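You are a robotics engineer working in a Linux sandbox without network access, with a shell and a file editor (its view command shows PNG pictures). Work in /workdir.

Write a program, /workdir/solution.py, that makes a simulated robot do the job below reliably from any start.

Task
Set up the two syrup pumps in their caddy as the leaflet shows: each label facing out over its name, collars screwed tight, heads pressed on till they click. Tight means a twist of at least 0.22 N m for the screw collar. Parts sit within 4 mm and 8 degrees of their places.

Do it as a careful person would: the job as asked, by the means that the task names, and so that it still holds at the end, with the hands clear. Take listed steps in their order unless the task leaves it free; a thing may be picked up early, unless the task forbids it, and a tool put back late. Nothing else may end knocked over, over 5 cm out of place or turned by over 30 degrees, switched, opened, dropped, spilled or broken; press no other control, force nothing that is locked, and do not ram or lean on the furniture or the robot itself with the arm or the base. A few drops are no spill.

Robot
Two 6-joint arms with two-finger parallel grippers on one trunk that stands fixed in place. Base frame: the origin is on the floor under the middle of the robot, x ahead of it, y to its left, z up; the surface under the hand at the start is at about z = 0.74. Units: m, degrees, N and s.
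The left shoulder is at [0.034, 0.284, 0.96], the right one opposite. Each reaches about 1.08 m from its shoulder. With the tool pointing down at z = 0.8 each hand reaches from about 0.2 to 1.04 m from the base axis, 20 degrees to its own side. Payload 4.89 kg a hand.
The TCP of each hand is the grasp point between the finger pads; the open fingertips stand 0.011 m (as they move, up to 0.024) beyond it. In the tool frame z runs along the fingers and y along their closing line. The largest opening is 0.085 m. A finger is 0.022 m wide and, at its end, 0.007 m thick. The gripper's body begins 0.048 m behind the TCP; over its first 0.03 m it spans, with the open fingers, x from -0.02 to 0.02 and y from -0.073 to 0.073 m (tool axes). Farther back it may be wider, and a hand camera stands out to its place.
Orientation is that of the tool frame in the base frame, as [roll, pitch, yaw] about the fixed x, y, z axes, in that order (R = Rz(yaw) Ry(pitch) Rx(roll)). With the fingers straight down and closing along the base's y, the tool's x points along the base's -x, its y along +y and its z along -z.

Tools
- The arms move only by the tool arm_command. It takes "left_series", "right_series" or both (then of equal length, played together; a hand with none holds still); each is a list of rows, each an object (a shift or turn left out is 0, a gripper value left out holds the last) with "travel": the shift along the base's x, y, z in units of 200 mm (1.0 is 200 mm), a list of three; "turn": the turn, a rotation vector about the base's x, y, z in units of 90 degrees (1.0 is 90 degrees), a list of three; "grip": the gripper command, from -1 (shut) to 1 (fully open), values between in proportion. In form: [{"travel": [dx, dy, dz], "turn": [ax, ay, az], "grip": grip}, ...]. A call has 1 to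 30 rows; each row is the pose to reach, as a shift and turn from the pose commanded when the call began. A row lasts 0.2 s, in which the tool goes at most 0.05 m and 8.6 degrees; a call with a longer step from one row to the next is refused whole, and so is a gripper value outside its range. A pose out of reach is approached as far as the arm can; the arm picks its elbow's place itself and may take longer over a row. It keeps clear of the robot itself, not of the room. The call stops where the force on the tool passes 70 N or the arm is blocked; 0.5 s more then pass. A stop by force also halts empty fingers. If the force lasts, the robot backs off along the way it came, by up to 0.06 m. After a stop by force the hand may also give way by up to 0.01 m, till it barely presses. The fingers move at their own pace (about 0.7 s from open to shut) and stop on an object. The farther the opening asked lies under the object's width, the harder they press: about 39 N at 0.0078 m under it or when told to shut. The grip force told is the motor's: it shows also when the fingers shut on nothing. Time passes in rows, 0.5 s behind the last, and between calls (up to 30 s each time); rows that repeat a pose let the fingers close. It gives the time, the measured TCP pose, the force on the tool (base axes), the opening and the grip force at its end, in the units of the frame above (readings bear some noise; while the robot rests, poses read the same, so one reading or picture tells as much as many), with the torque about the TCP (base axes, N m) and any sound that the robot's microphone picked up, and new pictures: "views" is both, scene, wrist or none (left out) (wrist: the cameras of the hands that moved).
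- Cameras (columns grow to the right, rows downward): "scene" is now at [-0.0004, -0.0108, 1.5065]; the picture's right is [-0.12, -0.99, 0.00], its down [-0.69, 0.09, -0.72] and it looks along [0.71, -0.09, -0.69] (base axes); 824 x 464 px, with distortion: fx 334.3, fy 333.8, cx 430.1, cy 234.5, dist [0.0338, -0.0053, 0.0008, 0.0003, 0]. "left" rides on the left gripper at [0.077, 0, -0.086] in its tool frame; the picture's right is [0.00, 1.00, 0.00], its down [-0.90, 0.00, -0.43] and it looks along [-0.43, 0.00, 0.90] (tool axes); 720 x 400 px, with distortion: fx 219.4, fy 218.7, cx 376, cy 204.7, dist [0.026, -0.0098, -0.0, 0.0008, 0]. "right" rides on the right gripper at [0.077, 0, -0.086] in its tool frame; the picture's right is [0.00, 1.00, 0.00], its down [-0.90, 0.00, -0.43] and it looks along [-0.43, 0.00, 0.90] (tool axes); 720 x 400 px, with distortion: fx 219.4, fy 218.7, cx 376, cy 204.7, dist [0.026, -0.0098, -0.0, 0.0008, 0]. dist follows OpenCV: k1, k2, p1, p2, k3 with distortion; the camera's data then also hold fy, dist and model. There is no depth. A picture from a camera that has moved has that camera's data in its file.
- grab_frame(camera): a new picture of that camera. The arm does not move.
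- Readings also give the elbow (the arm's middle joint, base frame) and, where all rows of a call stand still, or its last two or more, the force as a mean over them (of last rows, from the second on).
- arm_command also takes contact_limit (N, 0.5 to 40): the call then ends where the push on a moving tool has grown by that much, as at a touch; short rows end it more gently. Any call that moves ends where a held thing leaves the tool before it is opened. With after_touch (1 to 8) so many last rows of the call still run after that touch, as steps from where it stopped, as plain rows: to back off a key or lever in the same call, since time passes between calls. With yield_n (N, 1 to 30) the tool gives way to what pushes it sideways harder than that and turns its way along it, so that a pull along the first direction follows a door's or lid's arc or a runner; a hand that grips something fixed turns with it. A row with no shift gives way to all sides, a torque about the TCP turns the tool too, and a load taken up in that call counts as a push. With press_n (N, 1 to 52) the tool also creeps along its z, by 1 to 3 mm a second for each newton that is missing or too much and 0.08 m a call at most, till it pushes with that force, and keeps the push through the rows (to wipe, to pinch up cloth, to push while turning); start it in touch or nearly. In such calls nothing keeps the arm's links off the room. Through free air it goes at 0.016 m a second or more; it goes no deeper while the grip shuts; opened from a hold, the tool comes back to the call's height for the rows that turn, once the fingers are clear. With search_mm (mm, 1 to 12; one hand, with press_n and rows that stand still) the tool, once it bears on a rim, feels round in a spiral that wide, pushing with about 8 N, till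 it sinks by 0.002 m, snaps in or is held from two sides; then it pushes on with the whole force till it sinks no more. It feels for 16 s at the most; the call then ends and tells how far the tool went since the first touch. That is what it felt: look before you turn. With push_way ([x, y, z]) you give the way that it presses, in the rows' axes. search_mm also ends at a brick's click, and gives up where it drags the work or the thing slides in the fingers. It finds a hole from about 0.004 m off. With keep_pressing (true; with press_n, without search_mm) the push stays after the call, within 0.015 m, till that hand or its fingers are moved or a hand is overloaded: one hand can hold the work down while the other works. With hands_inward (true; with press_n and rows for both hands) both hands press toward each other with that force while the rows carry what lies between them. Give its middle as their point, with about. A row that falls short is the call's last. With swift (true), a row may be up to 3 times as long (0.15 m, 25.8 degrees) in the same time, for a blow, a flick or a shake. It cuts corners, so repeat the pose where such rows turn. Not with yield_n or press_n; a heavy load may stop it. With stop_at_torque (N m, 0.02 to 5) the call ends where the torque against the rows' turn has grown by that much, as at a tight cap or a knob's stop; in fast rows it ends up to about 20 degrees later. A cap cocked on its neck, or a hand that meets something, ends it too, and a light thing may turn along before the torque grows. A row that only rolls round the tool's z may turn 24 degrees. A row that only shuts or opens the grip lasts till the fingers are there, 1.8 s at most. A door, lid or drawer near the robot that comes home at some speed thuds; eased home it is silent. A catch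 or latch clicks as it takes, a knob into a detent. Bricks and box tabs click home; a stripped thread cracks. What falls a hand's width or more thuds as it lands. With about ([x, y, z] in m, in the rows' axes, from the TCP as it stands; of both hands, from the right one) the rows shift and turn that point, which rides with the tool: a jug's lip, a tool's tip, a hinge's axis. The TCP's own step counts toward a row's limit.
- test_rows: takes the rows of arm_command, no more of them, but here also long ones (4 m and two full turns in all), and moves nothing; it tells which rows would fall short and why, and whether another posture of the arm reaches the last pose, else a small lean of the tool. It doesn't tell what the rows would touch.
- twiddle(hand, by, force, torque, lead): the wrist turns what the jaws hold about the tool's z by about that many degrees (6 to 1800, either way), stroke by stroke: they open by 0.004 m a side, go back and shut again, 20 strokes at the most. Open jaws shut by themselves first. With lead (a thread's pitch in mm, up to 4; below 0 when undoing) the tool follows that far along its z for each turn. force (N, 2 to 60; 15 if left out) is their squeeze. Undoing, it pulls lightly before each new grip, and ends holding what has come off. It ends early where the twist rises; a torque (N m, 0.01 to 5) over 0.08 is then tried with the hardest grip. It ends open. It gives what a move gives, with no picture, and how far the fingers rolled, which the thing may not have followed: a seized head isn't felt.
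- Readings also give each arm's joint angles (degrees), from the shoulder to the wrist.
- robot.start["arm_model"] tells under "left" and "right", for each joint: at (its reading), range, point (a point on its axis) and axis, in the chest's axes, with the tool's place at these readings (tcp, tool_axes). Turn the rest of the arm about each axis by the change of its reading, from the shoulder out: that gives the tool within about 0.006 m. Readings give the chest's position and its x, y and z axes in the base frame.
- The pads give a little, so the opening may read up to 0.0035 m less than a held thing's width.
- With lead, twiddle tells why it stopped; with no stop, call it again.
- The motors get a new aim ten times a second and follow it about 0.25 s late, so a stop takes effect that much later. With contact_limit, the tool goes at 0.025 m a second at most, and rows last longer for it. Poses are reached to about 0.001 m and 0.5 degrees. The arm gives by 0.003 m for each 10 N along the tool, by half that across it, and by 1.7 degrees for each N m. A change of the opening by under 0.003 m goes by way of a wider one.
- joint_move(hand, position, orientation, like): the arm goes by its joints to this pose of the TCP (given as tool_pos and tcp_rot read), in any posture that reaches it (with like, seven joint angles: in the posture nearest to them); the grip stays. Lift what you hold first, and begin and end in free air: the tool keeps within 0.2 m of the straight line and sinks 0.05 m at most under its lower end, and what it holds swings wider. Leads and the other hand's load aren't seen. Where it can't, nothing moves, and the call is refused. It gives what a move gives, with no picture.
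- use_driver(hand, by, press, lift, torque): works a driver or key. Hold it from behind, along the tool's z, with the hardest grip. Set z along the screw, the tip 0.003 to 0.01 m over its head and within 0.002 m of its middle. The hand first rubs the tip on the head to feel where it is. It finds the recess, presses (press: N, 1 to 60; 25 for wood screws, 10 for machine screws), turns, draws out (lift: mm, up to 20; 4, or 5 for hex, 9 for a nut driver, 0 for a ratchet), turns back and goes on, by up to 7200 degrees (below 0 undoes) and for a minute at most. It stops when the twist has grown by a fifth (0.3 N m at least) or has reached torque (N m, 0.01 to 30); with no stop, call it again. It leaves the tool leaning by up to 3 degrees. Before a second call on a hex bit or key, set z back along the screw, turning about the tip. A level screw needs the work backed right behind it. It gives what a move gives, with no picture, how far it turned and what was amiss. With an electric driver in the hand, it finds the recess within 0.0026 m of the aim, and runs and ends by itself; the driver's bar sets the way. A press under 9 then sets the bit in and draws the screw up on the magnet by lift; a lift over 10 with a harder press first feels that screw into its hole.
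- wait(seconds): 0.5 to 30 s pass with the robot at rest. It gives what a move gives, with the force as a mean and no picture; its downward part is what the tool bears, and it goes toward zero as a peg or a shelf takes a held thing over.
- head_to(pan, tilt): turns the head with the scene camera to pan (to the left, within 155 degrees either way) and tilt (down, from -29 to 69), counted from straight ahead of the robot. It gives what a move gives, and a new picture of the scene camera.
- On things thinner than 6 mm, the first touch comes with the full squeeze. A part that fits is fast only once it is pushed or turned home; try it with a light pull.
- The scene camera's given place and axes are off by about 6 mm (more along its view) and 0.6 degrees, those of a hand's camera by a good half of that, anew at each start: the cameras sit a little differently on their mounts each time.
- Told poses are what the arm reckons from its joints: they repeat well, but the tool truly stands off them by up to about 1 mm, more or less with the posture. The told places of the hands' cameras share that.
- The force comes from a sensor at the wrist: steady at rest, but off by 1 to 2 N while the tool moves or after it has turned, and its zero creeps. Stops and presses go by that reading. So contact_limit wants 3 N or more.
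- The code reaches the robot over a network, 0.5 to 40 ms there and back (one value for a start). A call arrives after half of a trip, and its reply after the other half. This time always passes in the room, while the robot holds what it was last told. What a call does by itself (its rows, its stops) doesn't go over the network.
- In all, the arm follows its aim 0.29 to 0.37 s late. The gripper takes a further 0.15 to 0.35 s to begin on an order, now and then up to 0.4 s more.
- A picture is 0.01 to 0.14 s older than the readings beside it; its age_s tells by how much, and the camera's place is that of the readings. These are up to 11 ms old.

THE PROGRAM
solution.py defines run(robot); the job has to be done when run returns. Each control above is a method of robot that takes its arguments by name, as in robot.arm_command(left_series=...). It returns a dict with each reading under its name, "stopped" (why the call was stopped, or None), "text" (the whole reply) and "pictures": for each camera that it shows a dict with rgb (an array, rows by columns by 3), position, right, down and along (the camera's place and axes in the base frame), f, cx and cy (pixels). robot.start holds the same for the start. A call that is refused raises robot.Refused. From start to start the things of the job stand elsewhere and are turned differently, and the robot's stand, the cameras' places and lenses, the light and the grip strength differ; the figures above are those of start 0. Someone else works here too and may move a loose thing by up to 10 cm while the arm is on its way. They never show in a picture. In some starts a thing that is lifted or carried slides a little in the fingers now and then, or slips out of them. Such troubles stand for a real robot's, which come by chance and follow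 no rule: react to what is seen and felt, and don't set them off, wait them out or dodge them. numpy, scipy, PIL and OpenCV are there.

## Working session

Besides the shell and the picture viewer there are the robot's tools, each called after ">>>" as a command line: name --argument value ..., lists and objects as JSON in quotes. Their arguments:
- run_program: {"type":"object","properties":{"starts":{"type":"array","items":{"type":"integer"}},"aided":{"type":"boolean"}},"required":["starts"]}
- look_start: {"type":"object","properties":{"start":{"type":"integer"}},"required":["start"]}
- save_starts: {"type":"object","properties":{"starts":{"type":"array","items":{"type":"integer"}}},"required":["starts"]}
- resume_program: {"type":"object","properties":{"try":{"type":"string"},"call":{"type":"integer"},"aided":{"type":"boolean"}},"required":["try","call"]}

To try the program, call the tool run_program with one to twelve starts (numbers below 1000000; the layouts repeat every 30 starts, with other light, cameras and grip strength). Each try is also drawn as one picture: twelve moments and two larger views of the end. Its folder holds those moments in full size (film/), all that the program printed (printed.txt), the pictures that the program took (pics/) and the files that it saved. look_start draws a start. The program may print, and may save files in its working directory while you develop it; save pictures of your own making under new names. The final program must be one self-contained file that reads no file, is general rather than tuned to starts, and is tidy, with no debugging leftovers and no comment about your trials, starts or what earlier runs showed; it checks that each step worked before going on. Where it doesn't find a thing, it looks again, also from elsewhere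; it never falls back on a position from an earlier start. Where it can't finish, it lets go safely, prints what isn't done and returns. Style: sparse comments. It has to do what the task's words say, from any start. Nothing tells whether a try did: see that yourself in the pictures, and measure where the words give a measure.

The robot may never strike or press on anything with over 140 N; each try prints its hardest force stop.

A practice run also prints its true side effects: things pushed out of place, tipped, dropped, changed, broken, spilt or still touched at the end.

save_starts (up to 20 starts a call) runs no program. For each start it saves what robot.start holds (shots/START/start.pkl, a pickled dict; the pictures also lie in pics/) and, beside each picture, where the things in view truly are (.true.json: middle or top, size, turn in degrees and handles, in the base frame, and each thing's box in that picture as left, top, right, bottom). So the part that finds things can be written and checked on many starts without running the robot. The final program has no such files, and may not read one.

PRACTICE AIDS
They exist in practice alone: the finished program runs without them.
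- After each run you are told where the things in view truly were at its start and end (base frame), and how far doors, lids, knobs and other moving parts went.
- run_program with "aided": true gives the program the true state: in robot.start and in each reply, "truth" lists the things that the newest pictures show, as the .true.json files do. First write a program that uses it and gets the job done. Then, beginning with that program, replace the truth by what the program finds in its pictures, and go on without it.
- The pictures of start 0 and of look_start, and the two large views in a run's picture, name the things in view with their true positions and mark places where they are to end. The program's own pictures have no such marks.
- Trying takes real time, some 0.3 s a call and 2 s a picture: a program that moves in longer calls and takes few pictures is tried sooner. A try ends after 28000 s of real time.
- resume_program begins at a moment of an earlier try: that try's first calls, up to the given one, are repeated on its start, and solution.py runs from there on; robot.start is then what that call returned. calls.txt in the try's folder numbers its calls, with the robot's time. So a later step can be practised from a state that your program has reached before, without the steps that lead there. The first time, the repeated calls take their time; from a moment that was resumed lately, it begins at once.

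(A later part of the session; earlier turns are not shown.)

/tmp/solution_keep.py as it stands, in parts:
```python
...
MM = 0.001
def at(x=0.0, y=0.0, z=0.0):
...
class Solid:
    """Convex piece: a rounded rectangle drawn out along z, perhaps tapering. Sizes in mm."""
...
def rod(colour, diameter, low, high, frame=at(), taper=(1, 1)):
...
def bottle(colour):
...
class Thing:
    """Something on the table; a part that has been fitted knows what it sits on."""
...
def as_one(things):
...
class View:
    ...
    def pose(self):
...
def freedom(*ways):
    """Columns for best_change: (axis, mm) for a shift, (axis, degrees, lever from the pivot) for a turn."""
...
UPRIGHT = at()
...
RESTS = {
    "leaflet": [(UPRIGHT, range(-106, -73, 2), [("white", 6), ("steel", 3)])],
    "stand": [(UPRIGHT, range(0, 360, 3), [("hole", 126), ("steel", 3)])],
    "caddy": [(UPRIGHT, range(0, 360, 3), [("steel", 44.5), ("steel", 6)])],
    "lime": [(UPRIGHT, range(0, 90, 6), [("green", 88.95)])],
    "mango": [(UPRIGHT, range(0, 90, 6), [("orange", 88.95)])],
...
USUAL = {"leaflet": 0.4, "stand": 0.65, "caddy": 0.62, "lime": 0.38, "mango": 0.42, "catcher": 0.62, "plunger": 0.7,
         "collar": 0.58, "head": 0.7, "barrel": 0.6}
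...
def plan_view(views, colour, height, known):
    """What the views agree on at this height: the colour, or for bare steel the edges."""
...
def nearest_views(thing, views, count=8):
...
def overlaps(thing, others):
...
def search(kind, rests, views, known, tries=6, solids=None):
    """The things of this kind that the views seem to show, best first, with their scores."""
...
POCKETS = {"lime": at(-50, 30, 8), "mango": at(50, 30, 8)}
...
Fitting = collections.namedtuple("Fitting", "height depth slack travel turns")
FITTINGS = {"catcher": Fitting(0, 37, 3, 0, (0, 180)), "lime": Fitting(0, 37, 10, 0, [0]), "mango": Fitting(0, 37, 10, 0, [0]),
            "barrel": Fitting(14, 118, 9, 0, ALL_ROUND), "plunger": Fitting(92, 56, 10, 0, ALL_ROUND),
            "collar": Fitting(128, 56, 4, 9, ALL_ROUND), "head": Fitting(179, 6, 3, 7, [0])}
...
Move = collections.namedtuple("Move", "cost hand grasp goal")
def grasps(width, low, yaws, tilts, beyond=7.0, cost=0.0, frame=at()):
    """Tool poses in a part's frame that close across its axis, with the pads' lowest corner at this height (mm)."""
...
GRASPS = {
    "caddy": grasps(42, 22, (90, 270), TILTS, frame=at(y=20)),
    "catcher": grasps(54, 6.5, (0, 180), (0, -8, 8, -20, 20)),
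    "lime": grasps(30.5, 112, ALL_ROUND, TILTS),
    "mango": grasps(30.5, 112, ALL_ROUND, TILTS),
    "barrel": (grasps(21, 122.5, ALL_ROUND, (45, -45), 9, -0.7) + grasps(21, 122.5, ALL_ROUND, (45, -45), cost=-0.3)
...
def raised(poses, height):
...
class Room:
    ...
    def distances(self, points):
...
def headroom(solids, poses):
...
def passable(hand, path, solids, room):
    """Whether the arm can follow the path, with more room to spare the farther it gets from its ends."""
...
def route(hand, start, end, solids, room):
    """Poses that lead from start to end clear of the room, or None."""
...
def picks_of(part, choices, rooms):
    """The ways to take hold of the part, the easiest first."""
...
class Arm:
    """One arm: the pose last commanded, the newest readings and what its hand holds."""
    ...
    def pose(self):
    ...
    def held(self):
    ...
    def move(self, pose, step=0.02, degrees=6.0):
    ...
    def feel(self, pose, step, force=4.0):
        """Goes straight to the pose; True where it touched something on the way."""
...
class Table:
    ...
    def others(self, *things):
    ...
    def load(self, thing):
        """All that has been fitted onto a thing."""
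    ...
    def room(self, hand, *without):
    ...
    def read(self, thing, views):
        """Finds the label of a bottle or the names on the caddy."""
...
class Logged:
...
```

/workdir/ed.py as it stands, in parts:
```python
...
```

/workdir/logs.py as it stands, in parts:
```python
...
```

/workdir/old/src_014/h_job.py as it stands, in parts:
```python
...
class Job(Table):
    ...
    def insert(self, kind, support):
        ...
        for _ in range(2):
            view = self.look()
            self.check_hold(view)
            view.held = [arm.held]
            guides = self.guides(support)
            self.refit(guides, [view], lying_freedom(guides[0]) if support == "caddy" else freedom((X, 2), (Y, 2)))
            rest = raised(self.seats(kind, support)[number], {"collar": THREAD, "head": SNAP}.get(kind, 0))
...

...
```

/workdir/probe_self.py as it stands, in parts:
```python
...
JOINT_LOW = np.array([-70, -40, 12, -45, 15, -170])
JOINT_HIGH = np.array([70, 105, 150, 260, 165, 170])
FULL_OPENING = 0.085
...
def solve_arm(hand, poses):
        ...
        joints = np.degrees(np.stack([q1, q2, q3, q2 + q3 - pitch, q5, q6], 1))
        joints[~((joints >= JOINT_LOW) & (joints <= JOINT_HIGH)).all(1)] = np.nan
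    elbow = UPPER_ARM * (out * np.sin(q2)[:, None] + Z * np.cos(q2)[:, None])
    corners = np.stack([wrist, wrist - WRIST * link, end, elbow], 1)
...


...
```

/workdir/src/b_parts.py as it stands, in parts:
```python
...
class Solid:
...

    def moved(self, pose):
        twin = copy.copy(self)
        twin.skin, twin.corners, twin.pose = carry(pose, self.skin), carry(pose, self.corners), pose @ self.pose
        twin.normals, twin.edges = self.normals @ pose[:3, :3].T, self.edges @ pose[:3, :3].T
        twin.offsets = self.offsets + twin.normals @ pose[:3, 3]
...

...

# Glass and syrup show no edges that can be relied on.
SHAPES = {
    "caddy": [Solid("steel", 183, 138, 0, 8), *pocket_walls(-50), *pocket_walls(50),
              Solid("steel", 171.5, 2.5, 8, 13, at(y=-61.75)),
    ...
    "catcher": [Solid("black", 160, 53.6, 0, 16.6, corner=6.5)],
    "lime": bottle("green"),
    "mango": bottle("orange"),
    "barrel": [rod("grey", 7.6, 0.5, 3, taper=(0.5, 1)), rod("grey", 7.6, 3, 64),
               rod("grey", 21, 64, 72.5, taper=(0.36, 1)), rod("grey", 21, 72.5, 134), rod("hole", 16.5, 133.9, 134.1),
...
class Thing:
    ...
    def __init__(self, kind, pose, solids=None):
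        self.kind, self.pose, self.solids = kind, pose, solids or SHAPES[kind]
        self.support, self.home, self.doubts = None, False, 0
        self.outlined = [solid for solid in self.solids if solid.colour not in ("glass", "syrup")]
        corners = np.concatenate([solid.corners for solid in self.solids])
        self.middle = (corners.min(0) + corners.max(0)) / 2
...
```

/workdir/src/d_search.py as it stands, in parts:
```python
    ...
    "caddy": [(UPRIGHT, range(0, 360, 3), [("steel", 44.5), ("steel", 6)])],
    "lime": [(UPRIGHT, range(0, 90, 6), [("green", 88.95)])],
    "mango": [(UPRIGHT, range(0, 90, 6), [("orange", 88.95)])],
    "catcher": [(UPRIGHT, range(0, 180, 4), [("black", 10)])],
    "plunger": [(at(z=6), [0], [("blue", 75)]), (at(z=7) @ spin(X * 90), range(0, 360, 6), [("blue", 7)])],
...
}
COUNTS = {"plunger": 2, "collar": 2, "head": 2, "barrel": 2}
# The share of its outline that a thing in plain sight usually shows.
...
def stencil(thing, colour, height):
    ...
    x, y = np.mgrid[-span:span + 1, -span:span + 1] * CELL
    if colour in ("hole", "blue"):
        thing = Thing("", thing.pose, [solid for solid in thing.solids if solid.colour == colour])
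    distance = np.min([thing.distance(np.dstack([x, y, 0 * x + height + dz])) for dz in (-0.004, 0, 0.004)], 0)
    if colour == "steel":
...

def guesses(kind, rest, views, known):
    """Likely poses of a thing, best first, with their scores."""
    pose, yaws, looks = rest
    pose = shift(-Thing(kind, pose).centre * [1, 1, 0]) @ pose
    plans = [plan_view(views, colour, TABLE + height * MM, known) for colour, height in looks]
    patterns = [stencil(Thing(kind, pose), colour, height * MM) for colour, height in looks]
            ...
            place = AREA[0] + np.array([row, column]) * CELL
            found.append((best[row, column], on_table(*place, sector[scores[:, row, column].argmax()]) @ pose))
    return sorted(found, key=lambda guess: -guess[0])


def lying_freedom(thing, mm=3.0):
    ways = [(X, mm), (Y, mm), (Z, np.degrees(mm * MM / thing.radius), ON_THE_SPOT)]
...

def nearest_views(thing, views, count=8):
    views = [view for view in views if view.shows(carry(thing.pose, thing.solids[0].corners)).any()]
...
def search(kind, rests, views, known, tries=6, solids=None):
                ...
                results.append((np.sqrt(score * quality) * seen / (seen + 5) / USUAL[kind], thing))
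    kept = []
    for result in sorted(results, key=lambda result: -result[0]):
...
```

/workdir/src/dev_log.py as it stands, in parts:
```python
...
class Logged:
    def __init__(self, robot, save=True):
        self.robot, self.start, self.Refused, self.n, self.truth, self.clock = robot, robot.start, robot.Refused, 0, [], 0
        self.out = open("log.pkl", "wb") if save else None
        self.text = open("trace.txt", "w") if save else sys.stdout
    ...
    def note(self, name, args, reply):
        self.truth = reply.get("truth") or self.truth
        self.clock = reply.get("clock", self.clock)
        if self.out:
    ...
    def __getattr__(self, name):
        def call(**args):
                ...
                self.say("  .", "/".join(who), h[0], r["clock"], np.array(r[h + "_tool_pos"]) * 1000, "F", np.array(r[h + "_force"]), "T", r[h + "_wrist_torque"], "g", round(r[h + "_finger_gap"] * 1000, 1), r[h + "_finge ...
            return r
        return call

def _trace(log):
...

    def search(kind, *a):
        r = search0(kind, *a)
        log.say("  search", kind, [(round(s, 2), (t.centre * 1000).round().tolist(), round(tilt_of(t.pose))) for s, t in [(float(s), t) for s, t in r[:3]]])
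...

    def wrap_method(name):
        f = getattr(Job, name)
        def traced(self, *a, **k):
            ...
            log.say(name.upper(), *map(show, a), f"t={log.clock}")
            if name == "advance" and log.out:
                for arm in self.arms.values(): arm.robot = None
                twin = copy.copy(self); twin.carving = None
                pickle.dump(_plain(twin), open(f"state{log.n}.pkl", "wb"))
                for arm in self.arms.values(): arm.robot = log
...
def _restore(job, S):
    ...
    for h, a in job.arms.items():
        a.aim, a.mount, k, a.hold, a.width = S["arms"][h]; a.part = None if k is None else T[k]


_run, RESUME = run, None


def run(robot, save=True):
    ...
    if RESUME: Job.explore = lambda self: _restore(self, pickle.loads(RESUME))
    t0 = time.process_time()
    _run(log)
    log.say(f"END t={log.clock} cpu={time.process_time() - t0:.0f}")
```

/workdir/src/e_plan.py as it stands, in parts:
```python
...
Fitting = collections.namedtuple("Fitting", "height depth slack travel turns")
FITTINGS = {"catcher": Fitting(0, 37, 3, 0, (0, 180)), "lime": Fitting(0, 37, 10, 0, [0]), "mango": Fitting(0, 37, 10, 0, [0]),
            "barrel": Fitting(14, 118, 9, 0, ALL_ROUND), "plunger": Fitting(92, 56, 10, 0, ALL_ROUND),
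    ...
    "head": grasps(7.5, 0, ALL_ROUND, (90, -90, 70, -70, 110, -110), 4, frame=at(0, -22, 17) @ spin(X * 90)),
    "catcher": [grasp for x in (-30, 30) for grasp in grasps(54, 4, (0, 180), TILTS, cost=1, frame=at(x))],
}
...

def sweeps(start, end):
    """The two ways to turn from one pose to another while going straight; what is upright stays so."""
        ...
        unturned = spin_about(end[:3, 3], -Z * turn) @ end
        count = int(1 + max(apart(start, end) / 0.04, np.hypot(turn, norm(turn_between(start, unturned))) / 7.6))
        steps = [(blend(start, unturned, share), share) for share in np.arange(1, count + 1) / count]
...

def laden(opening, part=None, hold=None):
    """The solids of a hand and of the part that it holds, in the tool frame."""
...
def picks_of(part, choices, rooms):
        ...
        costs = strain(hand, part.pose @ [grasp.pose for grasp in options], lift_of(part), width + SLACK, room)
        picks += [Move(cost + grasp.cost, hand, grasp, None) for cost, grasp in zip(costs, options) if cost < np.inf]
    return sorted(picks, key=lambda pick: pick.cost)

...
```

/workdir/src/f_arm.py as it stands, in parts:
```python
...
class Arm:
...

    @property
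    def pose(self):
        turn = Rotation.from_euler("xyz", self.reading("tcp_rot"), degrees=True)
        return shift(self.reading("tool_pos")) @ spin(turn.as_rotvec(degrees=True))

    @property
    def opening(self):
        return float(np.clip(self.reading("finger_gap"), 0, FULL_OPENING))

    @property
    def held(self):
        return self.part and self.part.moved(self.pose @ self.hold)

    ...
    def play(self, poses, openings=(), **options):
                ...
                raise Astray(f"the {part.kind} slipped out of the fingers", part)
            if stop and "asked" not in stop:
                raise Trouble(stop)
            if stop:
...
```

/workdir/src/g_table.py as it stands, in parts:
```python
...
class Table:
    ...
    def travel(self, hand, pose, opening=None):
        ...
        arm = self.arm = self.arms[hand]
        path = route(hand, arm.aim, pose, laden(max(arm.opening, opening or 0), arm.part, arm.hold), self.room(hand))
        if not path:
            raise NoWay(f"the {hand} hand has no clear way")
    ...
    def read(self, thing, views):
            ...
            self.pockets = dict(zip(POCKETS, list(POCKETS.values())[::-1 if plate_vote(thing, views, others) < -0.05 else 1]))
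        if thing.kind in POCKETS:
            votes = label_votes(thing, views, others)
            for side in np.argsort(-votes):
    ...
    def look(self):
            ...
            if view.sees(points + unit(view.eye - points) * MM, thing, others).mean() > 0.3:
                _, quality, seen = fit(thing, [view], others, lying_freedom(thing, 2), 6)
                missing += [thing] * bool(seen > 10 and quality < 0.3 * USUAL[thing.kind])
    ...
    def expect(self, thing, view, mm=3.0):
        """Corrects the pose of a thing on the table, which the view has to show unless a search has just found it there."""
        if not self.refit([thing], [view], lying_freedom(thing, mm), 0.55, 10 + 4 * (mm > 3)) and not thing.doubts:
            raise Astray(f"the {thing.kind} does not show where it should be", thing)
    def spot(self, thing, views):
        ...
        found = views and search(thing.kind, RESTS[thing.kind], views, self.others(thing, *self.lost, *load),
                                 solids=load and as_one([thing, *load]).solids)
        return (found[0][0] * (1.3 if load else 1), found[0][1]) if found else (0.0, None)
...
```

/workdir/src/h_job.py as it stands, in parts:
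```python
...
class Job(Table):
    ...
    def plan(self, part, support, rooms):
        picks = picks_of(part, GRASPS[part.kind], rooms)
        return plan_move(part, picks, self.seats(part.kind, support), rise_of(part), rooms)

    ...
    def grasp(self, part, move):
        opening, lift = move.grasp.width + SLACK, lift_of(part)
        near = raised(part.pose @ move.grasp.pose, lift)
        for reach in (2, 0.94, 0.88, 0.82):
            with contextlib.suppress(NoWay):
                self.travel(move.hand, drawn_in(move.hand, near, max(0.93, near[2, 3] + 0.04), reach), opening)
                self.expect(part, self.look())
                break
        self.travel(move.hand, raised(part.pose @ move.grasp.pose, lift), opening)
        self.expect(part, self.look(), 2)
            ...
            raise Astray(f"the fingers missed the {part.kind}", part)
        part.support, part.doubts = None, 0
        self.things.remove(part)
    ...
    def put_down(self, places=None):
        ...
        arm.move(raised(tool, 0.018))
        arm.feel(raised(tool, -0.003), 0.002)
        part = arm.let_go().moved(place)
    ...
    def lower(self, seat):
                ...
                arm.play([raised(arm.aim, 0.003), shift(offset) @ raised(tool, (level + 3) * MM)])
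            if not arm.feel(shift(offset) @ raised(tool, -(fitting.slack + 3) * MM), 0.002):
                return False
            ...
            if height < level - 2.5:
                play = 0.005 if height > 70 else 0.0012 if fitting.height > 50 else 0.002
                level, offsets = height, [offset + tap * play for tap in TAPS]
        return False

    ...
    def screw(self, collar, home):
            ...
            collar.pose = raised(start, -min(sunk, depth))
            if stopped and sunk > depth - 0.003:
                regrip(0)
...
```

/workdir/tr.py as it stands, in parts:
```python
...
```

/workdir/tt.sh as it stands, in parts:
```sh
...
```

```bash
cd /workdir && export OMP_NUM_THREADS=1 OPENBLAS_NUM_THREADS=1 && cat > w5.py <<'E'
from dev import *
import re
for d in sorted(glob.glob('runs/01[2-5]_*')):
    run=d[5:]
    try: tr=open(d+'/trace.txt').read()
    except: continue
    m=re.search(r'(\d+) INSERT catcher',tr)
    if not m: continue
    n=int(m[1])+2; out=[]
    fh=open(d+'/log.pkl','rb'); k=-1; P=[]
    while k<n+200:
        try: _,_,r=pickle.load(fh); k+=1
        except: break
        T={t['name']:t for t in r.get('truth') or []}
        if k>=n and 'syrup caddy' in T and 'drip catcher' in T:
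            c,t=T['syrup caddy'],T['drip catcher']; P.append(np.r_[(spin(-Z*c['yaw'])[:3,:3]@(np.array(t['centre'])-c['centre'])*1000)[:2],(t['yaw']-c['yaw']+90)%180-90])
    if len(P)>3: print(run,P[0].round(1),P[1].round(1),P[-1].round(1))
E
python w5.py; bash tt.sh 015_start60 272 345 | grep -v regrip | cut -c1-120 | awk 'NR<14 || NR>36'
```

```text
014_start11 [  0.6 -30.1   0. ] [  0.5 -29.1   0. ] [ -0.4 -30.1   0. ]
014_start13 [ -1.5 -30.8   0. ] [  0.7 -30.4   0. ] [  0.7 -30.4   0. ]
014_start22 [ -0.2 -30.4   0. ] [ -0.2 -30.4   0. ] [  0.5 -29.7   0. ]
014_start24 [ -1. -30.   0.] [ -1. -30.   0.] [ -0.4 -30.8   0. ]
014_start25 [  0.5 -30.    0. ] [ -0.5 -30.    0. ] [  0.5 -29.    0. ]
014_start7 [  0.  -30.7   0. ] [  1.3 -30.1   0. ] [  1.3 -30.1   0. ]
015_start24 [ -1. -30.   0.] [ -0.2 -29.4   0. ] [ -1. -30.   0.]
015_start25 [  33.5 -143.4  -61. ] [  33.5 -143.4  -61. ] [  33.5 -143.4  -61. ]
015_start60 [ -0.7 -29.6   0. ] [ -0.7 -29.6   0. ] [ -0.7 -29.6   0. ]
015_start62 [  0.  -29.2   0. ] [  0.  -29.2   0. ] [  0.  -29.2   0. ]
015_start63 [  0.3 -29.8   0. ] [  0.3 -29.8   0. ] [ -0.3 -30.6   0. ]
015_start65 [  0.3 -31.6   0. ] [ -0.3 -29.7   0. ] [ -0.3 -29.7   0. ]
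015_start68 [ -0.5 -30.    0. ] [ -0.5 -30.    0. ] [ -0.5 -30.    0. ]
015_start69 [ -1. -30.   0.] [ -1. -30.   0.] [ -2. -28.   0.]
015_start75 [  0.7 -30.3   0. ] [  0.7 -30.3   0. ] [  0.7 -30.3   0. ]
015_start87 [  0.7 -30.6   0. ] [  0.5 -31.6   0. ] [  0.7 -30.6   0. ]
272 . lower/move r 571.2 [872.4 -75.2 964.] F [0.7 -0.4 0.5] T [0.04, 0.13, 0.03] g 39.6 37.7 
273 . lower/feel r 576.3 [872.2 -75.1 920.] F [-0.6 -0.1 -0.1] T [0.0, -0.07, 0.01] g 39.6 37.8 
274 . lower/feel r 578.7 [872.1 -75.2 907.4] F [-0.4 -0.6 0.4] T [0.05, 0.07, 0.0] g 39.6 37.7 ) TOUCH
274 SCREW collar@[875. -74. 896.] t=578.7
277 . settle/screw r 588.1 [872. -71.4 906.7] F [-0.7 -5.2 2.7] T [0.41, 0.26, 0.07] g 39.6 18.0 
280 . settle/screw r 598.0 [871.8 -71.9 905.6] F [-0.1 -4. 3.6] T [0.39, 0.33, 0.1] g 39.6 15.0 
283 . settle/screw r 609.1 [871.9 -71.9 904.5] F [-0.9 -4.7 3.1] T [0.43, 0.45, 0.1] g 39.6 14.5 
286 . settle/screw r 619.5 [872. -73. 903.8] F [0.5 -3.7 2.6] T [0.27, 0.26, 0.06] g 39.2 14.6 d): the torque grew by th
289 . settle/screw r 629.2 [871.5 -72.1 902.2] F [-1.9 -5.8 2.6] T [0.51, 0.25, 0.13] g 39.2 14.9 
292 . settle/screw r 639.7 [871.6 -71.9 901.9] F [-0.3 -4.9 2.9] T [0.46, 0.35, 0.09] g 39.2 15.5 
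295 . settle/screw r 650.2 [871.2 -71.9 900.6] F [-1.5 -4.7 3.2] T [0.36, 0.42, 0.11] g 39.2 14.3 
298 . settle/screw r 660.6 [871.2 -73.5 900.3] F [0.3 -4.3 3.3] T [0.37, 0.2, 0.1] g 39.2 14.4 d): the torque grew by th
301 . settle/screw r 670.1 [872.3 -72.4 899.] F [0.4 -3.7 3.] T [0.42, 0.28, 0.03] g 38.5 7.7 
340 . take/grip r 733.8 [872.8 -74.2 897.4] F [0.3 -0.7 -0.5] T [0.07, 0.07, 0.0] g 39.2 37.9 
340 SCREW collar@[873. -74. 887.] t=733.8
343 . settle/screw r 738.9 [872.9 -74.3 897.] F [0.1 0.2 0.4] T [-0.05, 0.06, -0.01] g 39.6 19.3 ): the torque grew by t
```

```bash
cd /workdir && bash tt.sh 015_start60 260 271 '^[0-9]* *\. '; bash tt.sh 015_start60 302 352 | cut -c1-120 | sed 's/settle.screw/s/' | awk 'NR<12 || (NR%4==0 && NR<30) || NR>31'
```

```text
261 re collar q 0.56 seen 38 [-1.5 1.1 0.] [0. 0. 0.5] err [0.1 0.5 0.5] yaw -160 tilt 0.0/0
261 ADVANCE collar mango t=550.3
261 GRASP collar@[979. -342. 756.] right 1.1 tilt 15 t=550.3
263 re collar q 0.73 seen 32 [0.3 0.1 0.] [0. 0. 1.] err [0.2 -0.1 0.5] yaw 91 tilt 0.0/0
265 re collar q 0.64 seen 45 [0.4 0.3 0.] [0. 0. -1.3] err [0.6 0.2 0.5] yaw 90 tilt 0.0/0
269 ADVANCE collar mango t=565.1
269 INSERT collar mango t=565.1
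271 hold collar q 0.73 seen 36 [-0.6 -0.3 0.7] [-0. -0. 0.] err [-0.4 0.4 1.1] yaw 90 tilt 0.1/0
271 re barrel q 0.72 seen 41 [0.8 -0.2 0.] [0. 0. 0.] err [0.1 0.4 0.] yaw 136 tilt 0.0/0
302 . regrip/grip r 671.5 [872.5 -71.7 899.1] F [1.5 -3.9 3.] T [0.56, 0.32, 0.07] g 48.1 0.1 
303 . screw/regrip r 674.6 [874.7 -77.2 898.7] F [-0.3 -0.6 -0.5] T [-0.06, 0.07, 0.01] g 38.5 7.8 
304 . s r 677.2 [872.3 -75.9 898.4] F [-0.7 -2.6 1.4] T [0.15, 0.02, 0.04] g 38.5 10.8 ): the torque grew by 
305 . regrip/grip r 678.6 [872.3 -76. 898.4] F [0.2 -2. 1.7] T [0.23, 0.07, 0.06] g 48.1 0.1 
306 . screw/regrip r 680.9 [874.1 -76.7 898.8] F [-2.6 -0.5 -0.2] T [0.15, 0.14, 0.04] g 39.6 14.2 
307 . s r 681.9 [874. -77.1 898.7] F [1. -0.3 0.7] T [-0.06, 0.03, 0.01] g 39.6 17.9 ): the torque grew by th
308 . regrip/grip r 683.3 [873.8 -76.7 898.8] F [0.2 -0.4 0.8] T [0.04, 0.03, 0.0] g 48.1 0.0 
309 . screw/regrip r 685.2 [873.9 -76.5 898.8] F [-0.2 0.3 0.4] T [-0.04, 0.03, 0.02] g 39.6 14.6 
310 . s r 686.2 [873.2 -76.9 898.] F [0. -0.2 0.2] T [-0.04, -0.1, -0.02] g 39.2 17.2 ): the torque grew by t
311 . regrip/grip r 687.5 [873.1 -76.6 898.] F [0.1 -0.2 -0.1] T [0.03, 0.01, 0.0] g 47.7 0.1 
312 . screw/regrip r 689.5 [874.9 -76.1 898.7] F [-1.7 0.1 0.9] T [0.05, 0.06, 0.0] g 39.6 18.6 
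313 . s r 690.6 [874.2 -76.9 898.6] F [0.3 0.3 -0.3] T [-0.03, -0.09, -0.01] g 39.2 16.6 ): the torque grew b
317 . regrip/grip r 696.5 [873.3 -76. 898.] F [-0.3 -0.7 0.2] T [0.09, -0.05, 0.0] g 47.7 0.0 
321 . screw/regrip r 702.7 [874.1 -75.8 898.5] F [-1. -1. 0.6] T [0.14, -0.06, 0.0] g 39.6 17.2 
325 . s r 708.2 [873.8 -76.5 897.8] F [0.1 -1.3 0.2] T [-0.01, -0.13, -0.04] g 39.2 17.9 ): the torque grew b
329 . regrip/grip r 714.0 [873.8 -76.6 898.] F [0.3 -0.1 0.4] T [-0.01, 0.05, 0.01] g 48.1 0.1 
333 . settle/move r 719.6 [873.7 -76.4 932.7] F [0.2 -0.3 0.6] T [0.03, 0.04, -0.02] g 52.2 0.0 
333 TROUBLE the collar does not come tight
333 ADVANCE collar mango t=719.6
333 GRASP collar@[875. -74. 887.] right 0.7 tilt 0 t=719.6
334 . grasp/travel r 723.3 [814.2 -98.7 982.5] F [1. -2.9 2.7] T [0.38, 0.16, -0.03] g 52.2 0.0 
335 . look/look r 724.1 [814.3 -98.7 982.9] F [1.7 -2.8 2.8] T [0.35, 0.26, -0.03] g 52.2 0.0 
335 re collar q 0.42 seen 23 [-2.8 -0.7 0.] [0. -0. -0.5] err [-1.9 -0.5 3.8] yaw 97 tilt 0.1/0
336 . grasp/travel r 726.4 [871.8 -74.7 942.3] F [1.4 -3.1 3.] T [0.4, 0.22, -0.03] g 52.2 0.1 
337 . look/look r 728.1 [871.8 -73.7 942.5] F [0.6 -3.3 2.7] T [0.44, 0.11, -0.02] g 52.2 0.0 
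337 re collar q 0.35 seen 36 [0.8 0.2 0.] [0. 0. -0.1] err [-1.1 -0.2 3.8] yaw 97 tilt 0.1/0
338 . grasp/move r 729.5 [873. -73.7 937.4] F [1. -2.8 3.3] T [0.37, 0.16, -0.02] g 52.2 0.1 
339 . grasp/feel r 732.3 [872.8 -74.1 897.2] F [0.2 -0.2 -0.6] T [0.03, 0.02, 0.0] g 52.2 0.0 
340 . take/grip r 733.8 [872.8 -74.2 897.4] F [0.3 -0.7 -0.5] T [0.07, 0.07, 0.0] g 39.2 37.9 
340 SCREW collar@[873. -74. 887.] t=733.8
341 . regrip/grip r 735.4 [872.8 -74.2 897.3] F [0.3 -0.1 -0.8] T [0.02, 0.06, 0.01] g 47.4 0.0 
342 . screw/regrip r 737.9 [873.3 -74.4 897.1] F [-0.2 1.7 -1.4] T [-0.25, -0.11, 0.02] g 39.2 18.0 
343 . s r 738.9 [872.9 -74.3 897.] F [0.1 0.2 0.4] T [-0.05, 0.06, -0.01] g 39.6 19.3 ): the torque grew by t
344 . regrip/grip r 740.4 [872.9 -74.3 897.] F [0.3 0. 0.4] T [-0.02, 0.05, 0.0] g 46.6 0.0 
345 . screw/regrip r 742.0 [873. -74.3 897.3] F [0.4 0.2 -0.3] T [-0.04, 0.06, 0.0] g 39.2 17.9 
346 . s r 743.1 [872.8 -74.2 897.2] F [0.2 -0.8 0.1] T [0.1, 0.03, -0.02] g 39.6 19.2 ): the torque grew by t
347 . regrip/grip r 744.5 [872.8 -74.2 897.2] F [0.6 -0.2 0.] T [0.02, 0.09, -0.01] g 46.6 0.1 
348 . screw/regrip r 746.4 [872.9 -74.2 897.6] F [-0.3 0.2 0.1] T [-0.01, -0.01, 0.01] g 39.2 18.1 
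349 . s r 747.4 [873. -74.1 897.5] F [0.3 0.5 -0.5] T [0.02, 0.03, -0.03] g 39.6 18.9 ): the torque grew by t
350 . regrip/grip r 748.9 [873. -74.1 897.5] F [0.3 0.3 -0.4] T [-0.06, 0.05, 0.0] g 46.6 0.0 
351 . screw/regrip r 750.7 [873. -74.2 897.8] F [0.9 -0.2 2.4] T [-0.02, 0.11, 0.0] g 39.2 17.6 
352 . s r 751.8 [872.6 -74.2 897.4] F [-0.8 -0.3 1.1] T [0.02, -0.07, -0.03] g 39.6 18.5 ): the torque grew b
```

```bash
cd /workdir && rm -rf old/src_015 && cp -r src old/src_015 && python - <<'E'
from ed import sub
sub('a','JOINT_HIGH = np.array([70, 105, 150, 260, 165, 170])','JOINT_HIGH = np.array([70, 105, 150, 260, 150, 170])',
'''        joints[~((joints >= JOINT_LOW) & (joints <= JOINT_HIGH)).all(1)] = np.nan
''','''        folded = joints[:, 4] > 110 + joints[:, 3]  # the hand would meet the forearm
        joints[folded | ~((joints >= JOINT_LOW) & (joints <= JOINT_HIGH)).all(1)] = np.nan
''')
sub('b','''

# Glass and syrup show no edges''','''

SYRUPS = {"lime": "green", "mango": "orange"}
TOPPLED = {kind: [Solid(colour, 53.4, 53.4, 2.8, 89, corner=11), rod("grey", 31, 110, 132)] for kind, colour in SYRUPS.items()}
# Glass and syrup show no edges''',
'''    "lime": bottle("green"),
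    "mango": bottle("orange"),
''','''    **{kind: bottle(colour) for kind, colour in SYRUPS.items()},
''',
'''        self.support, self.home, self.doubts = None, False, 0
        self.outlined = [solid for solid in self.solids if solid.colour not in ("glass", "syrup")]
''','''        self.support, self.home, self.doubts, self.tried = None, False, 0, []
''',
'''    def moved(self, pose):
        twin = copy.copy(self)
        twin.pose = pose
''','''    @property
    def toppled(self):
        return self.kind in SYRUPS and tilt_of(self.pose) > 35

    @property
    def outlined(self):
        return TOPPLED[self.kind] if self.toppled else [s for s in self.solids if s.colour not in ("glass", "syrup")]

    def moved(self, pose):
        twin = copy.copy(self)
        twin.pose = pose
''')
sub('d','''    "lime": [(UPRIGHT, range(0, 90, 6), [("green", 88.95)])],
    "mango": [(UPRIGHT, range(0, 90, 6), [("orange", 88.95)])],
''','''    **{kind: [(UPRIGHT, range(0, 90, 6), [(colour, 88.95)]),
              (at(z=28) @ spin(X * 90), range(0, 360, 6), [(colour, 45), ("steel", 40)])] for kind, colour in SYRUPS.items()},
''',
'''    if colour in ("hole", "blue"):
        thing = Thing("", thing.pose, [solid for solid in thing.solids if solid.colour == colour])
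''','''    if colour in ("hole", "blue", "green", "orange"):
        thing = Thing("", thing.pose, [solid for solid in thing.outlined if solid.colour == colour])
''',
('def lying_freedom','def nearest_views'),'''def sliding(thing, mm=3.0):
    return freedom((X, mm), (Y, mm), (Z, np.degrees(mm * MM / thing.radius), ON_THE_SPOT))


def lying(thing):
    """The freedom of a thing on the table; one on its side may have an end on something."""
    if tilt_of(thing.pose) < 20 or thing.toppled:
        return sliding(thing)
    return np.c_[sliding(thing), freedom((Z, 3), (unit(np.cross(Z, thing.pose[:3, 2])), 3, ON_THE_SPOT))]


''',
('def search(','    kept = []'),'''def search(kind, rests, views, known, tries=6, solids=None, fallen=False):
    """The things of this kind that the views seem to show, best first, with their scores. Fallen ones may lie on others."""
    results = []
    for rest, level in itertools.product(rests, (0, 25)[:1 + fallen]):
        things = ((score, Thing(kind, pose, solids)) for score, pose in guesses(kind, rest, level, views, known)
                  if kind != "leaflet" or (pose[0, 3] > 0.85 and abs(pose[1, 3]) < 0.35))
        for score, thing in itertools.islice(((s, t) for s, t in things if not overlaps(t, known)), tries):
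            near = nearest_views(thing, views)
            fits = [] if level else [(1.0, *fit(thing, near, known, lying(thing), 7))]
            if fallen:
                for _ in range(3):
                    thing, quality, seen = fit(thing, near, known, ANY_WAY, 12)
                fits += [(0.9, thing, quality, seen)] * bool(headroom(thing.solids, thing.pose[None]) > -0.004)
            results += [(trust * np.sqrt(score * quality) * seen / (seen + 5) / USUAL[kind], thing)
                        for trust, thing, quality, seen in fits if quality > 0.55 * USUAL[kind]]
''',
'def guesses(kind, rest, views, known):\n    """Likely poses of a thing, best first, with their scores."""','def guesses(kind, rest, level, views, known):\n    """Likely poses of a thing that rests so many mm over the table, best first, with their scores."""',
'plan_view(views, colour, TABLE + height * MM, known) for','plan_view(views, colour, TABLE + (level + height) * MM, known) for',
'''            found.append((best[row, column], on_table(*place, sector[scores[:, row, column].argmax()]) @ pose))
''','''            yaw = sector[scores[:, row, column].argmax()]
            found.append((best[row, column], on_table(*place, yaw) @ at(z=level) @ pose))
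''',
'''COUNTS = {''','''ANY_WAY = freedom((X, 3), (Y, 3), (Z, 6), (X, 6, ON_THE_SPOT), (Y, 6, ON_THE_SPOT), (Z, 3, ON_THE_SPOT))
COUNTS = {''')
sub('e','''    "catcher": [grasp for x''','''    **dict.fromkeys(SYRUPS, grasps(56, 62, (0, 90, 180, 270), (45, -45, 60, -60, -75), 9, -0.5)),
    "catcher": [grasp for x''',
'def sweeps(start, end):','def sweeps(start, end, step=0.04):','apart(start, end) / 0.04','apart(start, end) / step',
'''def laden(''','''def low_route(hand, start, end, solids, room, load):
    """A route that keeps the load, a point of the tool frame, low and over bare table till near its end, or None."""
    ways, aside = [], unit(np.cross(Z, end[:3, 3] - start[:3, 3]))
    least = headroom(solids, np.array([start, end])).min()
    for bow, path in itertools.product((0, 0.06, -0.06, 0.12, -0.12, 0.2, -0.2), sweeps(start, end, 0.02)):
        path = np.array(path)
        path[:, :3, 3] += np.outer(np.sin(np.pi * np.arange(1, len(path) + 1) / len(path)), bow * aside)
        path[:, 2, 3] = np.interp(norm(path[:, :2, 3] - end[:2, 3]), (0.07, 0.14), (end[2, 3], start[2, 3]))
        path[:, 2, 3] += np.maximum(least - headroom(solids, path), 0)
        path = [pose for a, b in zip([start, *path], path) for pose in line(a, b, 0.03)]
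        below = np.array([carry(pose, load) for pose in path]) * [1, 1, 0] + Z * (TABLE + 0.005)
        ways.append(((room.distances(below).min(1) < 0.04).sum() + 0.2 * len(path) + 10 * abs(bow), path))
    return next((path for _, path in sorted(ways, key=lambda way: way[0])
                 if passable(hand, [start] + path, solids, room)), None)


def laden(''',
'''        picks += [Move(cost + grasp.cost, hand, grasp, None) for cost, grasp in zip(costs, options) if cost < np.inf]
''','''        for failed in part.tried[1:]:
            costs += [0.6 * (failed.hand == hand and norm(turn_between(failed.grasp.pose, grasp.pose)) < 25)
                      for grasp in options]
        picks += [Move(cost + grasp.cost, hand, grasp, None) for cost, grasp in zip(costs, options) if cost < np.inf]
''',
'"catcher": Fitting(0, 37, 3, 0','"catcher": Fitting(0, 37, 1.7, 0')
sub('f','''            if stop and "asked" not in stop:
''','''            if "out of reach" in self.reply["text"]:
                self.aim = self.pose
                raise Trouble(f"the {self.hand} hand fell short")
            if stop and "asked" not in stop:
''')
sub('g','''        path = route(hand, arm.aim, pose, laden(max(arm.opening, opening or 0), arm.part, arm.hold), self.room(hand))
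''','''        trip = hand, arm.aim, pose, laden(max(arm.opening, opening or 0), arm.part, arm.hold), self.room(hand)
        path = arm.part and low_route(*trip, carry(arm.hold, arm.part.middle)) or route(*trip)
''',
'        if thing.kind in POCKETS:\n','        if thing.kind in POCKETS and not thing.toppled:\n',
'lying_freedom(thing, 2)','sliding(thing, 2)','lying_freedom(thing, mm)','sliding(thing, mm)',
'solids=load and as_one([thing, *load]).solids)','solids=load and as_one([thing, *load]).solids, fallen=thing.kind in FITTINGS)')
sub('h','''        picks = picks_of(part, GRASPS[part.kind], rooms)
        return plan_move''','''        picks = [] if part.toppled else picks_of(part, GRASPS[part.kind], rooms)
        return plan_move''',
'''        near = raised(part.pose @ move.grasp.pose, lift)
''','''        near = raised(part.pose @ move.grasp.pose, lift)
        part.tried.append(move)
''',
'part.support, part.doubts = None, 0','part.support, part.doubts, part.tried = None, 0, []',
'arm.feel(raised(tool, -0.003), 0.002)','arm.feel(raised(tool, -0.008), 0.002)',
'''        self.expect(part, self.look())
        return part
''','''        view = self.look()
        self.expect(part, view)
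        self.read(part, [view])
        return part
''',
'''                play = 0.005 if height > 70 else 0.0012 if fitting.height > 50 else 0.002
                level, offsets = height, [offset + tap * play for tap in TAPS]
''','''                level, offsets = height, [offset + tap * (0.005 if height > 70 else 0.0012) for tap in TAPS]
''',
'-(fitting.slack + 3) * MM','-(fitting.slack + 4) * MM',
'sunk > depth - 0.003','sunk > depth - 0.006')
sub('/workdir/src/dev_log.py','''    def search(kind, *a):
        r = search0(kind, *a)''','''    def search(kind, *a, **k):
        r = search0(kind, *a, **k)''',
'''        return r
    G["search"]''','''        if k: log.say("  truly", [(np.round(np.array(t["centre"]) * 1000).tolist(), t["tilt"], t["yaw"]) for t in log.known.get(kind, [])], "yaw", r and round(yaw_of(r[0][1].pose)), "axis", r and r[0][1].pose[:3, 2])
        return r
    G["search"]''',
'''        self.out = open("log.pkl"''','''        self.known, self.job, self.drops, self.rng = {}, None, collections.Counter(), np.random.default_rng(int(1e4 * sum(robot.start["left_tool_pos"])) + SEED)
        self.out = open("log.pkl"''',
'''        self.clock = reply''','''        for kind in _MID:
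            self.known[kind] = [t for t in reply.get("truth") or [] if _KIND.get(t["name"]) == kind] or self.known.get(kind, [])
        self.clock = reply''',
'''            if name == "advance" and log.out:
''','''            if name in ("advance", "find") and log.out:
''',
'''open(f"state{log.n}.pkl", "wb"))''','''open(f"{'state' if name == 'advance' else 'find'}{log.n}.pkl", "wb"))''',
'''    def wrap_method(name):''','''    play0 = Arm.play

    def play(self, poses, openings=(), **options):
        kind = self.part and self.part.kind
        if kind and sys._getframe(1).f_code.co_name == "travel" and len(poses) > 4 and log.drops[kind] < DROPS.get(kind, 0):
            log.drops[kind] += 1
            play0(self, poses[:log.rng.integers(1, len(poses))], openings)
            if kind in POCKETS and log.rng.random() < TOPPLE:
                for _ in range(20):
                    goal = spin_about(self.aim[:3, 3], spin(Z * log.rng.uniform(0, 360))[:3, 0] * 38) @ self.aim
                    if not np.isnan(solve_arm(self.hand, goal)[0]).any():
                        play0(self, line(self.aim, goal)); break
            log.say("DROP", kind, self.held.centre * 1000)
            play0(self, [self.aim] * 3, [min(self.width + (0.05 if kind in POCKETS else 0.02), 0.085)])
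            play0(self, line(self.aim, raised(self.aim, 0.03)))
            play0(self, [self.aim] * 2, [0])
        return play0(self, poses, openings, **options)
    Arm.play = play

    def wrap_method(name):''',
'''_run, RESUME = run, None
''','''_run, RESUME = run, None
DROPS, TOPPLE, SEED, LAST = {}, 0.0, 0, 11
''',
'''    t0 = time.process_time()
''','''    del STEPS[LAST:]
    t0 = time.process_time()
''',
'a.part = None if k is None else T[k]','a.part = None if k is None else T[k]; a.first_hold = a.hold')
E
cat build.sh; cat sim.py; grep -n "lying_freedom\|guesses(" *.py | grep -v solution | cut -c1-60 | head
```

```text
# usage: build.sh [dev]
cd /workdir; cat src/[a-z]_*.py > solution.py; [ "$1" = dev ] && cat src/dev_log.py >> solution.py; wc -l solution.py
"""Decision logic on a kinematic stand-in."""
from dev import *
class Fake:
    class Refused(Exception): pass
    def __init__(s):
        s.p={h:shift([.42,.57*SIDE[h],1.1])@DOWN for h in HANDS}; s.g={h:.085 for h in HANDS}; s.t=0; s.start=s.rep(); s.bad=0
    def rep(s):
        r=dict(stopped=getattr(s,'stop',None),heard='snap')
        for h in HANDS: r.update({h+'_tool_pos':s.p[h][:3,3],h+'_tcp_rot':Rotation.from_matrix(s.p[h][:3,:3]).as_euler('xyz',degrees=True),h+'_finger_gap':s.g[h],h+'_force':[0,0,0],h+'_wrist_torque':[0,0,s.t]})
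        return r
    def arm_command(s,**k):
        for h in HANDS:
            p0=s.p[h]
            for r in k.get(h+'_series',[]):
                q=spin(np.array(r['turn'])*90)@p0; q[:3,3]=p0[:3,3]+np.array(r['travel'])*.2; m=3 if k.get('swift') else 1
                assert apart(q,s.p[h])<=.05*m and norm(turn_between(q,s.p[h]))<=8.6*m,(apart(q,s.p[h]),norm(turn_between(q,s.p[h])))
                if np.isnan(solve_arm(h,q)[0]).any():
                    f=sys._getframe(2); f=f.f_back if f.f_code.co_name in('move','feel') else f; s.out.append('UNREACH:'+f.f_code.co_name) if not s.out or 'UNR' not in s.out[-1] else 0
                s.p[h]=q; s.t+=.2
                if 'grip' in r: s.g[h]=(r['grip']+1)*.0425 if r['grip']>-1 else s.w
        s.t+=.5; s.stop='asked' if 'stop_at_torque' in k else None; return s.rep()
Arm.look=lambda s: type('V',(),{})()
class Sim(Job):
    def explore(s): s.edge,s.things,s.clutter=s.world
    def look(s): return s.arm.look()
    def refit(s,*a): return True
    def check_hold(s): pass
    def read(s,*a): pass
    def find(s,t): return True
    def lower(s,seat): s.arm.move(seat@inv(s.arm.hold)); return True
    def inspect(s,*a): return True
    def grasp(s,part,move):
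        R=s.arm.robot; R.w=move.grasp.width; R.out.append(f'{part.kind[:3]}:{move.hand[0]}{move.cost:.1f}'+(f'/{180-tilt_of(move.grasp.pose):.0f}' if tilt_of(move.grasp.pose)<179 else '')); super().grasp(part,move)
    def put_down(s,*a): s.arm.robot.out.append('DOWN' if a else 'DOWN?'); super().put_down(*a)
def go(i,seed=None):
    R=Fake(); R.out=[]; J=Sim(R); J.world=W=world(i); t0=time.time()
    if seed is not None:
        rng=np.random.default_rng(seed*100+i)
        for t in W[1]:
            if t.kind in FITTINGS and t.kind!='plunger' and rng.random()<.5:
                for _ in range(20):
                    P=shift(spin(Z*rng.uniform(0,360))[:3,0]*rng.uniform(.03,.1))@spin_about(t.centre,Z*rng.uniform(-30,30))@t.pose; c=t.moved(P).centre
                    if Room([o for o in W[1] if o is not t]+W[2]).clearance(t.solids,P[None])[0]>.01 and c[0]>W[0]+.04 and min(distance_from(h,c) for h in HANDS)<1.0: t.pose=P; break
    c0=next(t for t in W[1] if t.kind=='caddy').pose
    Job.work.__globals__['print']=lambda *a: R.out.append('['+str(a[0])+']')
    try: J.work()
    except Trouble as e: R.out.append('CRASH '+str(e))
    c1=J.one('caddy').pose
    return J,R,f'{i:2d} '+('FAIL ' if J.open_steps() else '')+(f'DRAG{apart(c0,c1)*1000:.0f}/{turn_between(c0,c1)[2]:.0f} ' if c0 is not c1 else '')+' '.join(k for k,_ in itertools.groupby(R.out))+f' {R.t:.0f}s cpu{time.time()-t0:.0f}'
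if __name__=='__main__':
    for i in map(int,sys.argv[1:]): print(go(i)[2],flush=True)
e3.py:43:        if not self.refit([thing], [view], lying_fr
e3.py:178:'self.refit([caddy], [self.arm.look()], lying_free
t9.py:18:        G=[(s,Thing(k,p)) for s,p in guesses(k,(*RE
u8.py:14:                _,q,n=fit(u,[v],O,lying_freedom(u,1
v7.py:9:        q=fit(t,nearest_views(t,V),known,lying_freed
```

```bash
cd /workdir && export OMP_NUM_THREADS=1 OPENBLAS_NUM_THREADS=1 && sed -i "s/heard='snap')/heard='snap',text='')/" sim.py && ls /tmp/world*.pkl | wc -l && (python sim.py $(seq 0 29) > /tmp/sim.txt 2>&1 &) ; cat > w6.py <<'E'
from dev import *
def scene(f):
    S=pickle.load(open(f,'rb')); return [Thing(t[0],t[1]) for t in S['things'] if t[4] and not t[5]],[Thing(t[0],t[1]) for t in S['things'] if t[5]]
if __name__=='__main__':
  for run,a in (('015_start25',40),('015_start24',73),('015_start64',55),('015_start62',88),('015_start65',113),('015_start87',133)):
    L=rawlog(run); known,lost=scene(f'runs/{run}/state{a}.pkl'); kind=lost[0].kind
    ns=[n for n in range(a+1,len(L)) if L[n][2]['pictures']]; V=[view_at(run,n) for n in ns]
    t0=time.time(); R=search(kind,RESTS[kind],V,known,fallen=True)
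    print(run,kind,len(V),f'{time.time()-t0:.0f}s',[(t['centre'],t['tilt'],t['yaw']) for t in L[ns[0]][2]['truth'] if KIND.get(t['name'])==kind])
    for s,t in R[:3]: print('   ',round(s,2),carry(t.pose,np.array(MID[kind])*MM)*1000,round(tilt_of(t.pose),1),round(yaw_of(t.pose)),t.pose[:3,2])
E
python w6.py
```

```text
30
015_start25 catcher 4 3s [([0.574, -0.081, 0.756], 5, -152.0)]
    0.71 [573.64 -81.2  748.5 ] 0.0 29 [0. 0. 1.]
015_start24 mango 4 5s [([0.909, -0.307, 0.769], 90, -22.0)]
    0.77 [ 909.11 -307.98  768.  ] 90.0 158 [0.37 0.93 0.  ]
    0.21 [730.35 105.93 829.78] 0.8 66 [0.01 0.01 1.  ]
015_start64 catcher 4 3s [([0.651, 0.019, 0.748], 0, 83.0)]
    0.88 [651.57  18.24 748.5 ] 0.0 83 [0. 0. 1.]
015_start62 barrel 4 6s [([0.57, 0.094, 0.75], 84, 6.0), ([0.536, 0.127, 0.75], 85, -15.0)]
    0.91 [569.61  93.54 751.09] 85.5 -171 [-0.15  0.99  0.08]
    0.45 [640.57 496.83 751.05] 86.5 -91 [-1.    0.01  0.06]
    0.39 [676.77 452.72 776.06] 94.5 84 [ 0.99 -0.1  -0.08]
015_start65 barrel 4 5s [([0.845, 0.166, 0.754], 82, -64.0), ([0.756, -0.011, 0.829], 0, 120.0)]
    0.87 [845.64 166.16 754.59] 82.7 -61 [-0.87 -0.49  0.13]
    0.39 [802.01 406.92 792.99] 90.9 -141 [-0.63  0.78 -0.02]
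015_start87 barrel 4 6s [([0.791, 0.047, 0.829], 0, 40.0), ([0.58, 0.178, 0.75], 84, 167.0)]
    1.04 [580.32 178.54 751.24] 85.3 -5 [-0.09 -0.99  0.08]
    0.44 [640.24 545.67 743.68] 87.1 -88 [-1.   -0.04  0.05]
    0.43 [642.84 545.69 755.63] 86.7 91 [1.   0.01 0.06]
```

```bash
cd /workdir && export OMP_NUM_THREADS=1 OPENBLAS_NUM_THREADS=1 && rm -f /tmp/a.png; cat > w7.py <<'E'
from w6 import *
run,a='015_start25',40
L=rawlog(run); known,lost=scene(f'runs/{run}/state{a}.pkl'); kind=lost[0].kind
ns=[n for n in range(a+1,len(L)) if L[n][2]['pictures']]; V=[view_at(run,n) for n in ns]
for level in (0,25):
    s,p=guesses(kind,RESTS[kind][0],level,V,known)[0]; t=Thing(kind,p)
    f,q,_=fit(t,V,known,lying(t),7); print(level,s,'flat',q)
    if level==0: f0=f
    for _ in range(4):
        t,q,n=fit(t,V,known,ANY_WAY,12); print('  ',t.centre*1000,tilt_of(t.pose),q)
mont([crop(v,x,known,320) for x in (f0,t) for v in V],cols=4)
E
python w7.py; cat /tmp/sim.txt | cut -c1-260 | grep "FAIL\|UNR\|\[\|Error"; wc -l /tmp/sim.txt
```

```text
0 0.4484709 flat 0.45316928935849843
   [573.44 -81.66 753.23] 7.108199961197579 0.5862391206798644
   [573.44 -81.73 753.26] 6.9798220811105045 0.5842520274739726
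   [573.41 -81.76 753.26] 6.998133426718526 0.5843950190252525
   [573.43 -81.75 753.26] 6.966373720042765 0.5834512729718976
25 0.45664883 flat 0.28822717652953866
   [573.36 -81.83 753.06] 5.6388555110898215 0.5874351388306928
   [573.42 -81.67 753.29] 7.236498221515853 0.5873822619329271
   [573.45 -81.71 753.25] 7.104849252041966 0.5847308642315368
   [573.45 -81.69 753.27] 7.118380105956855 0.5860892942485492
4 /tmp/sim.txt
```

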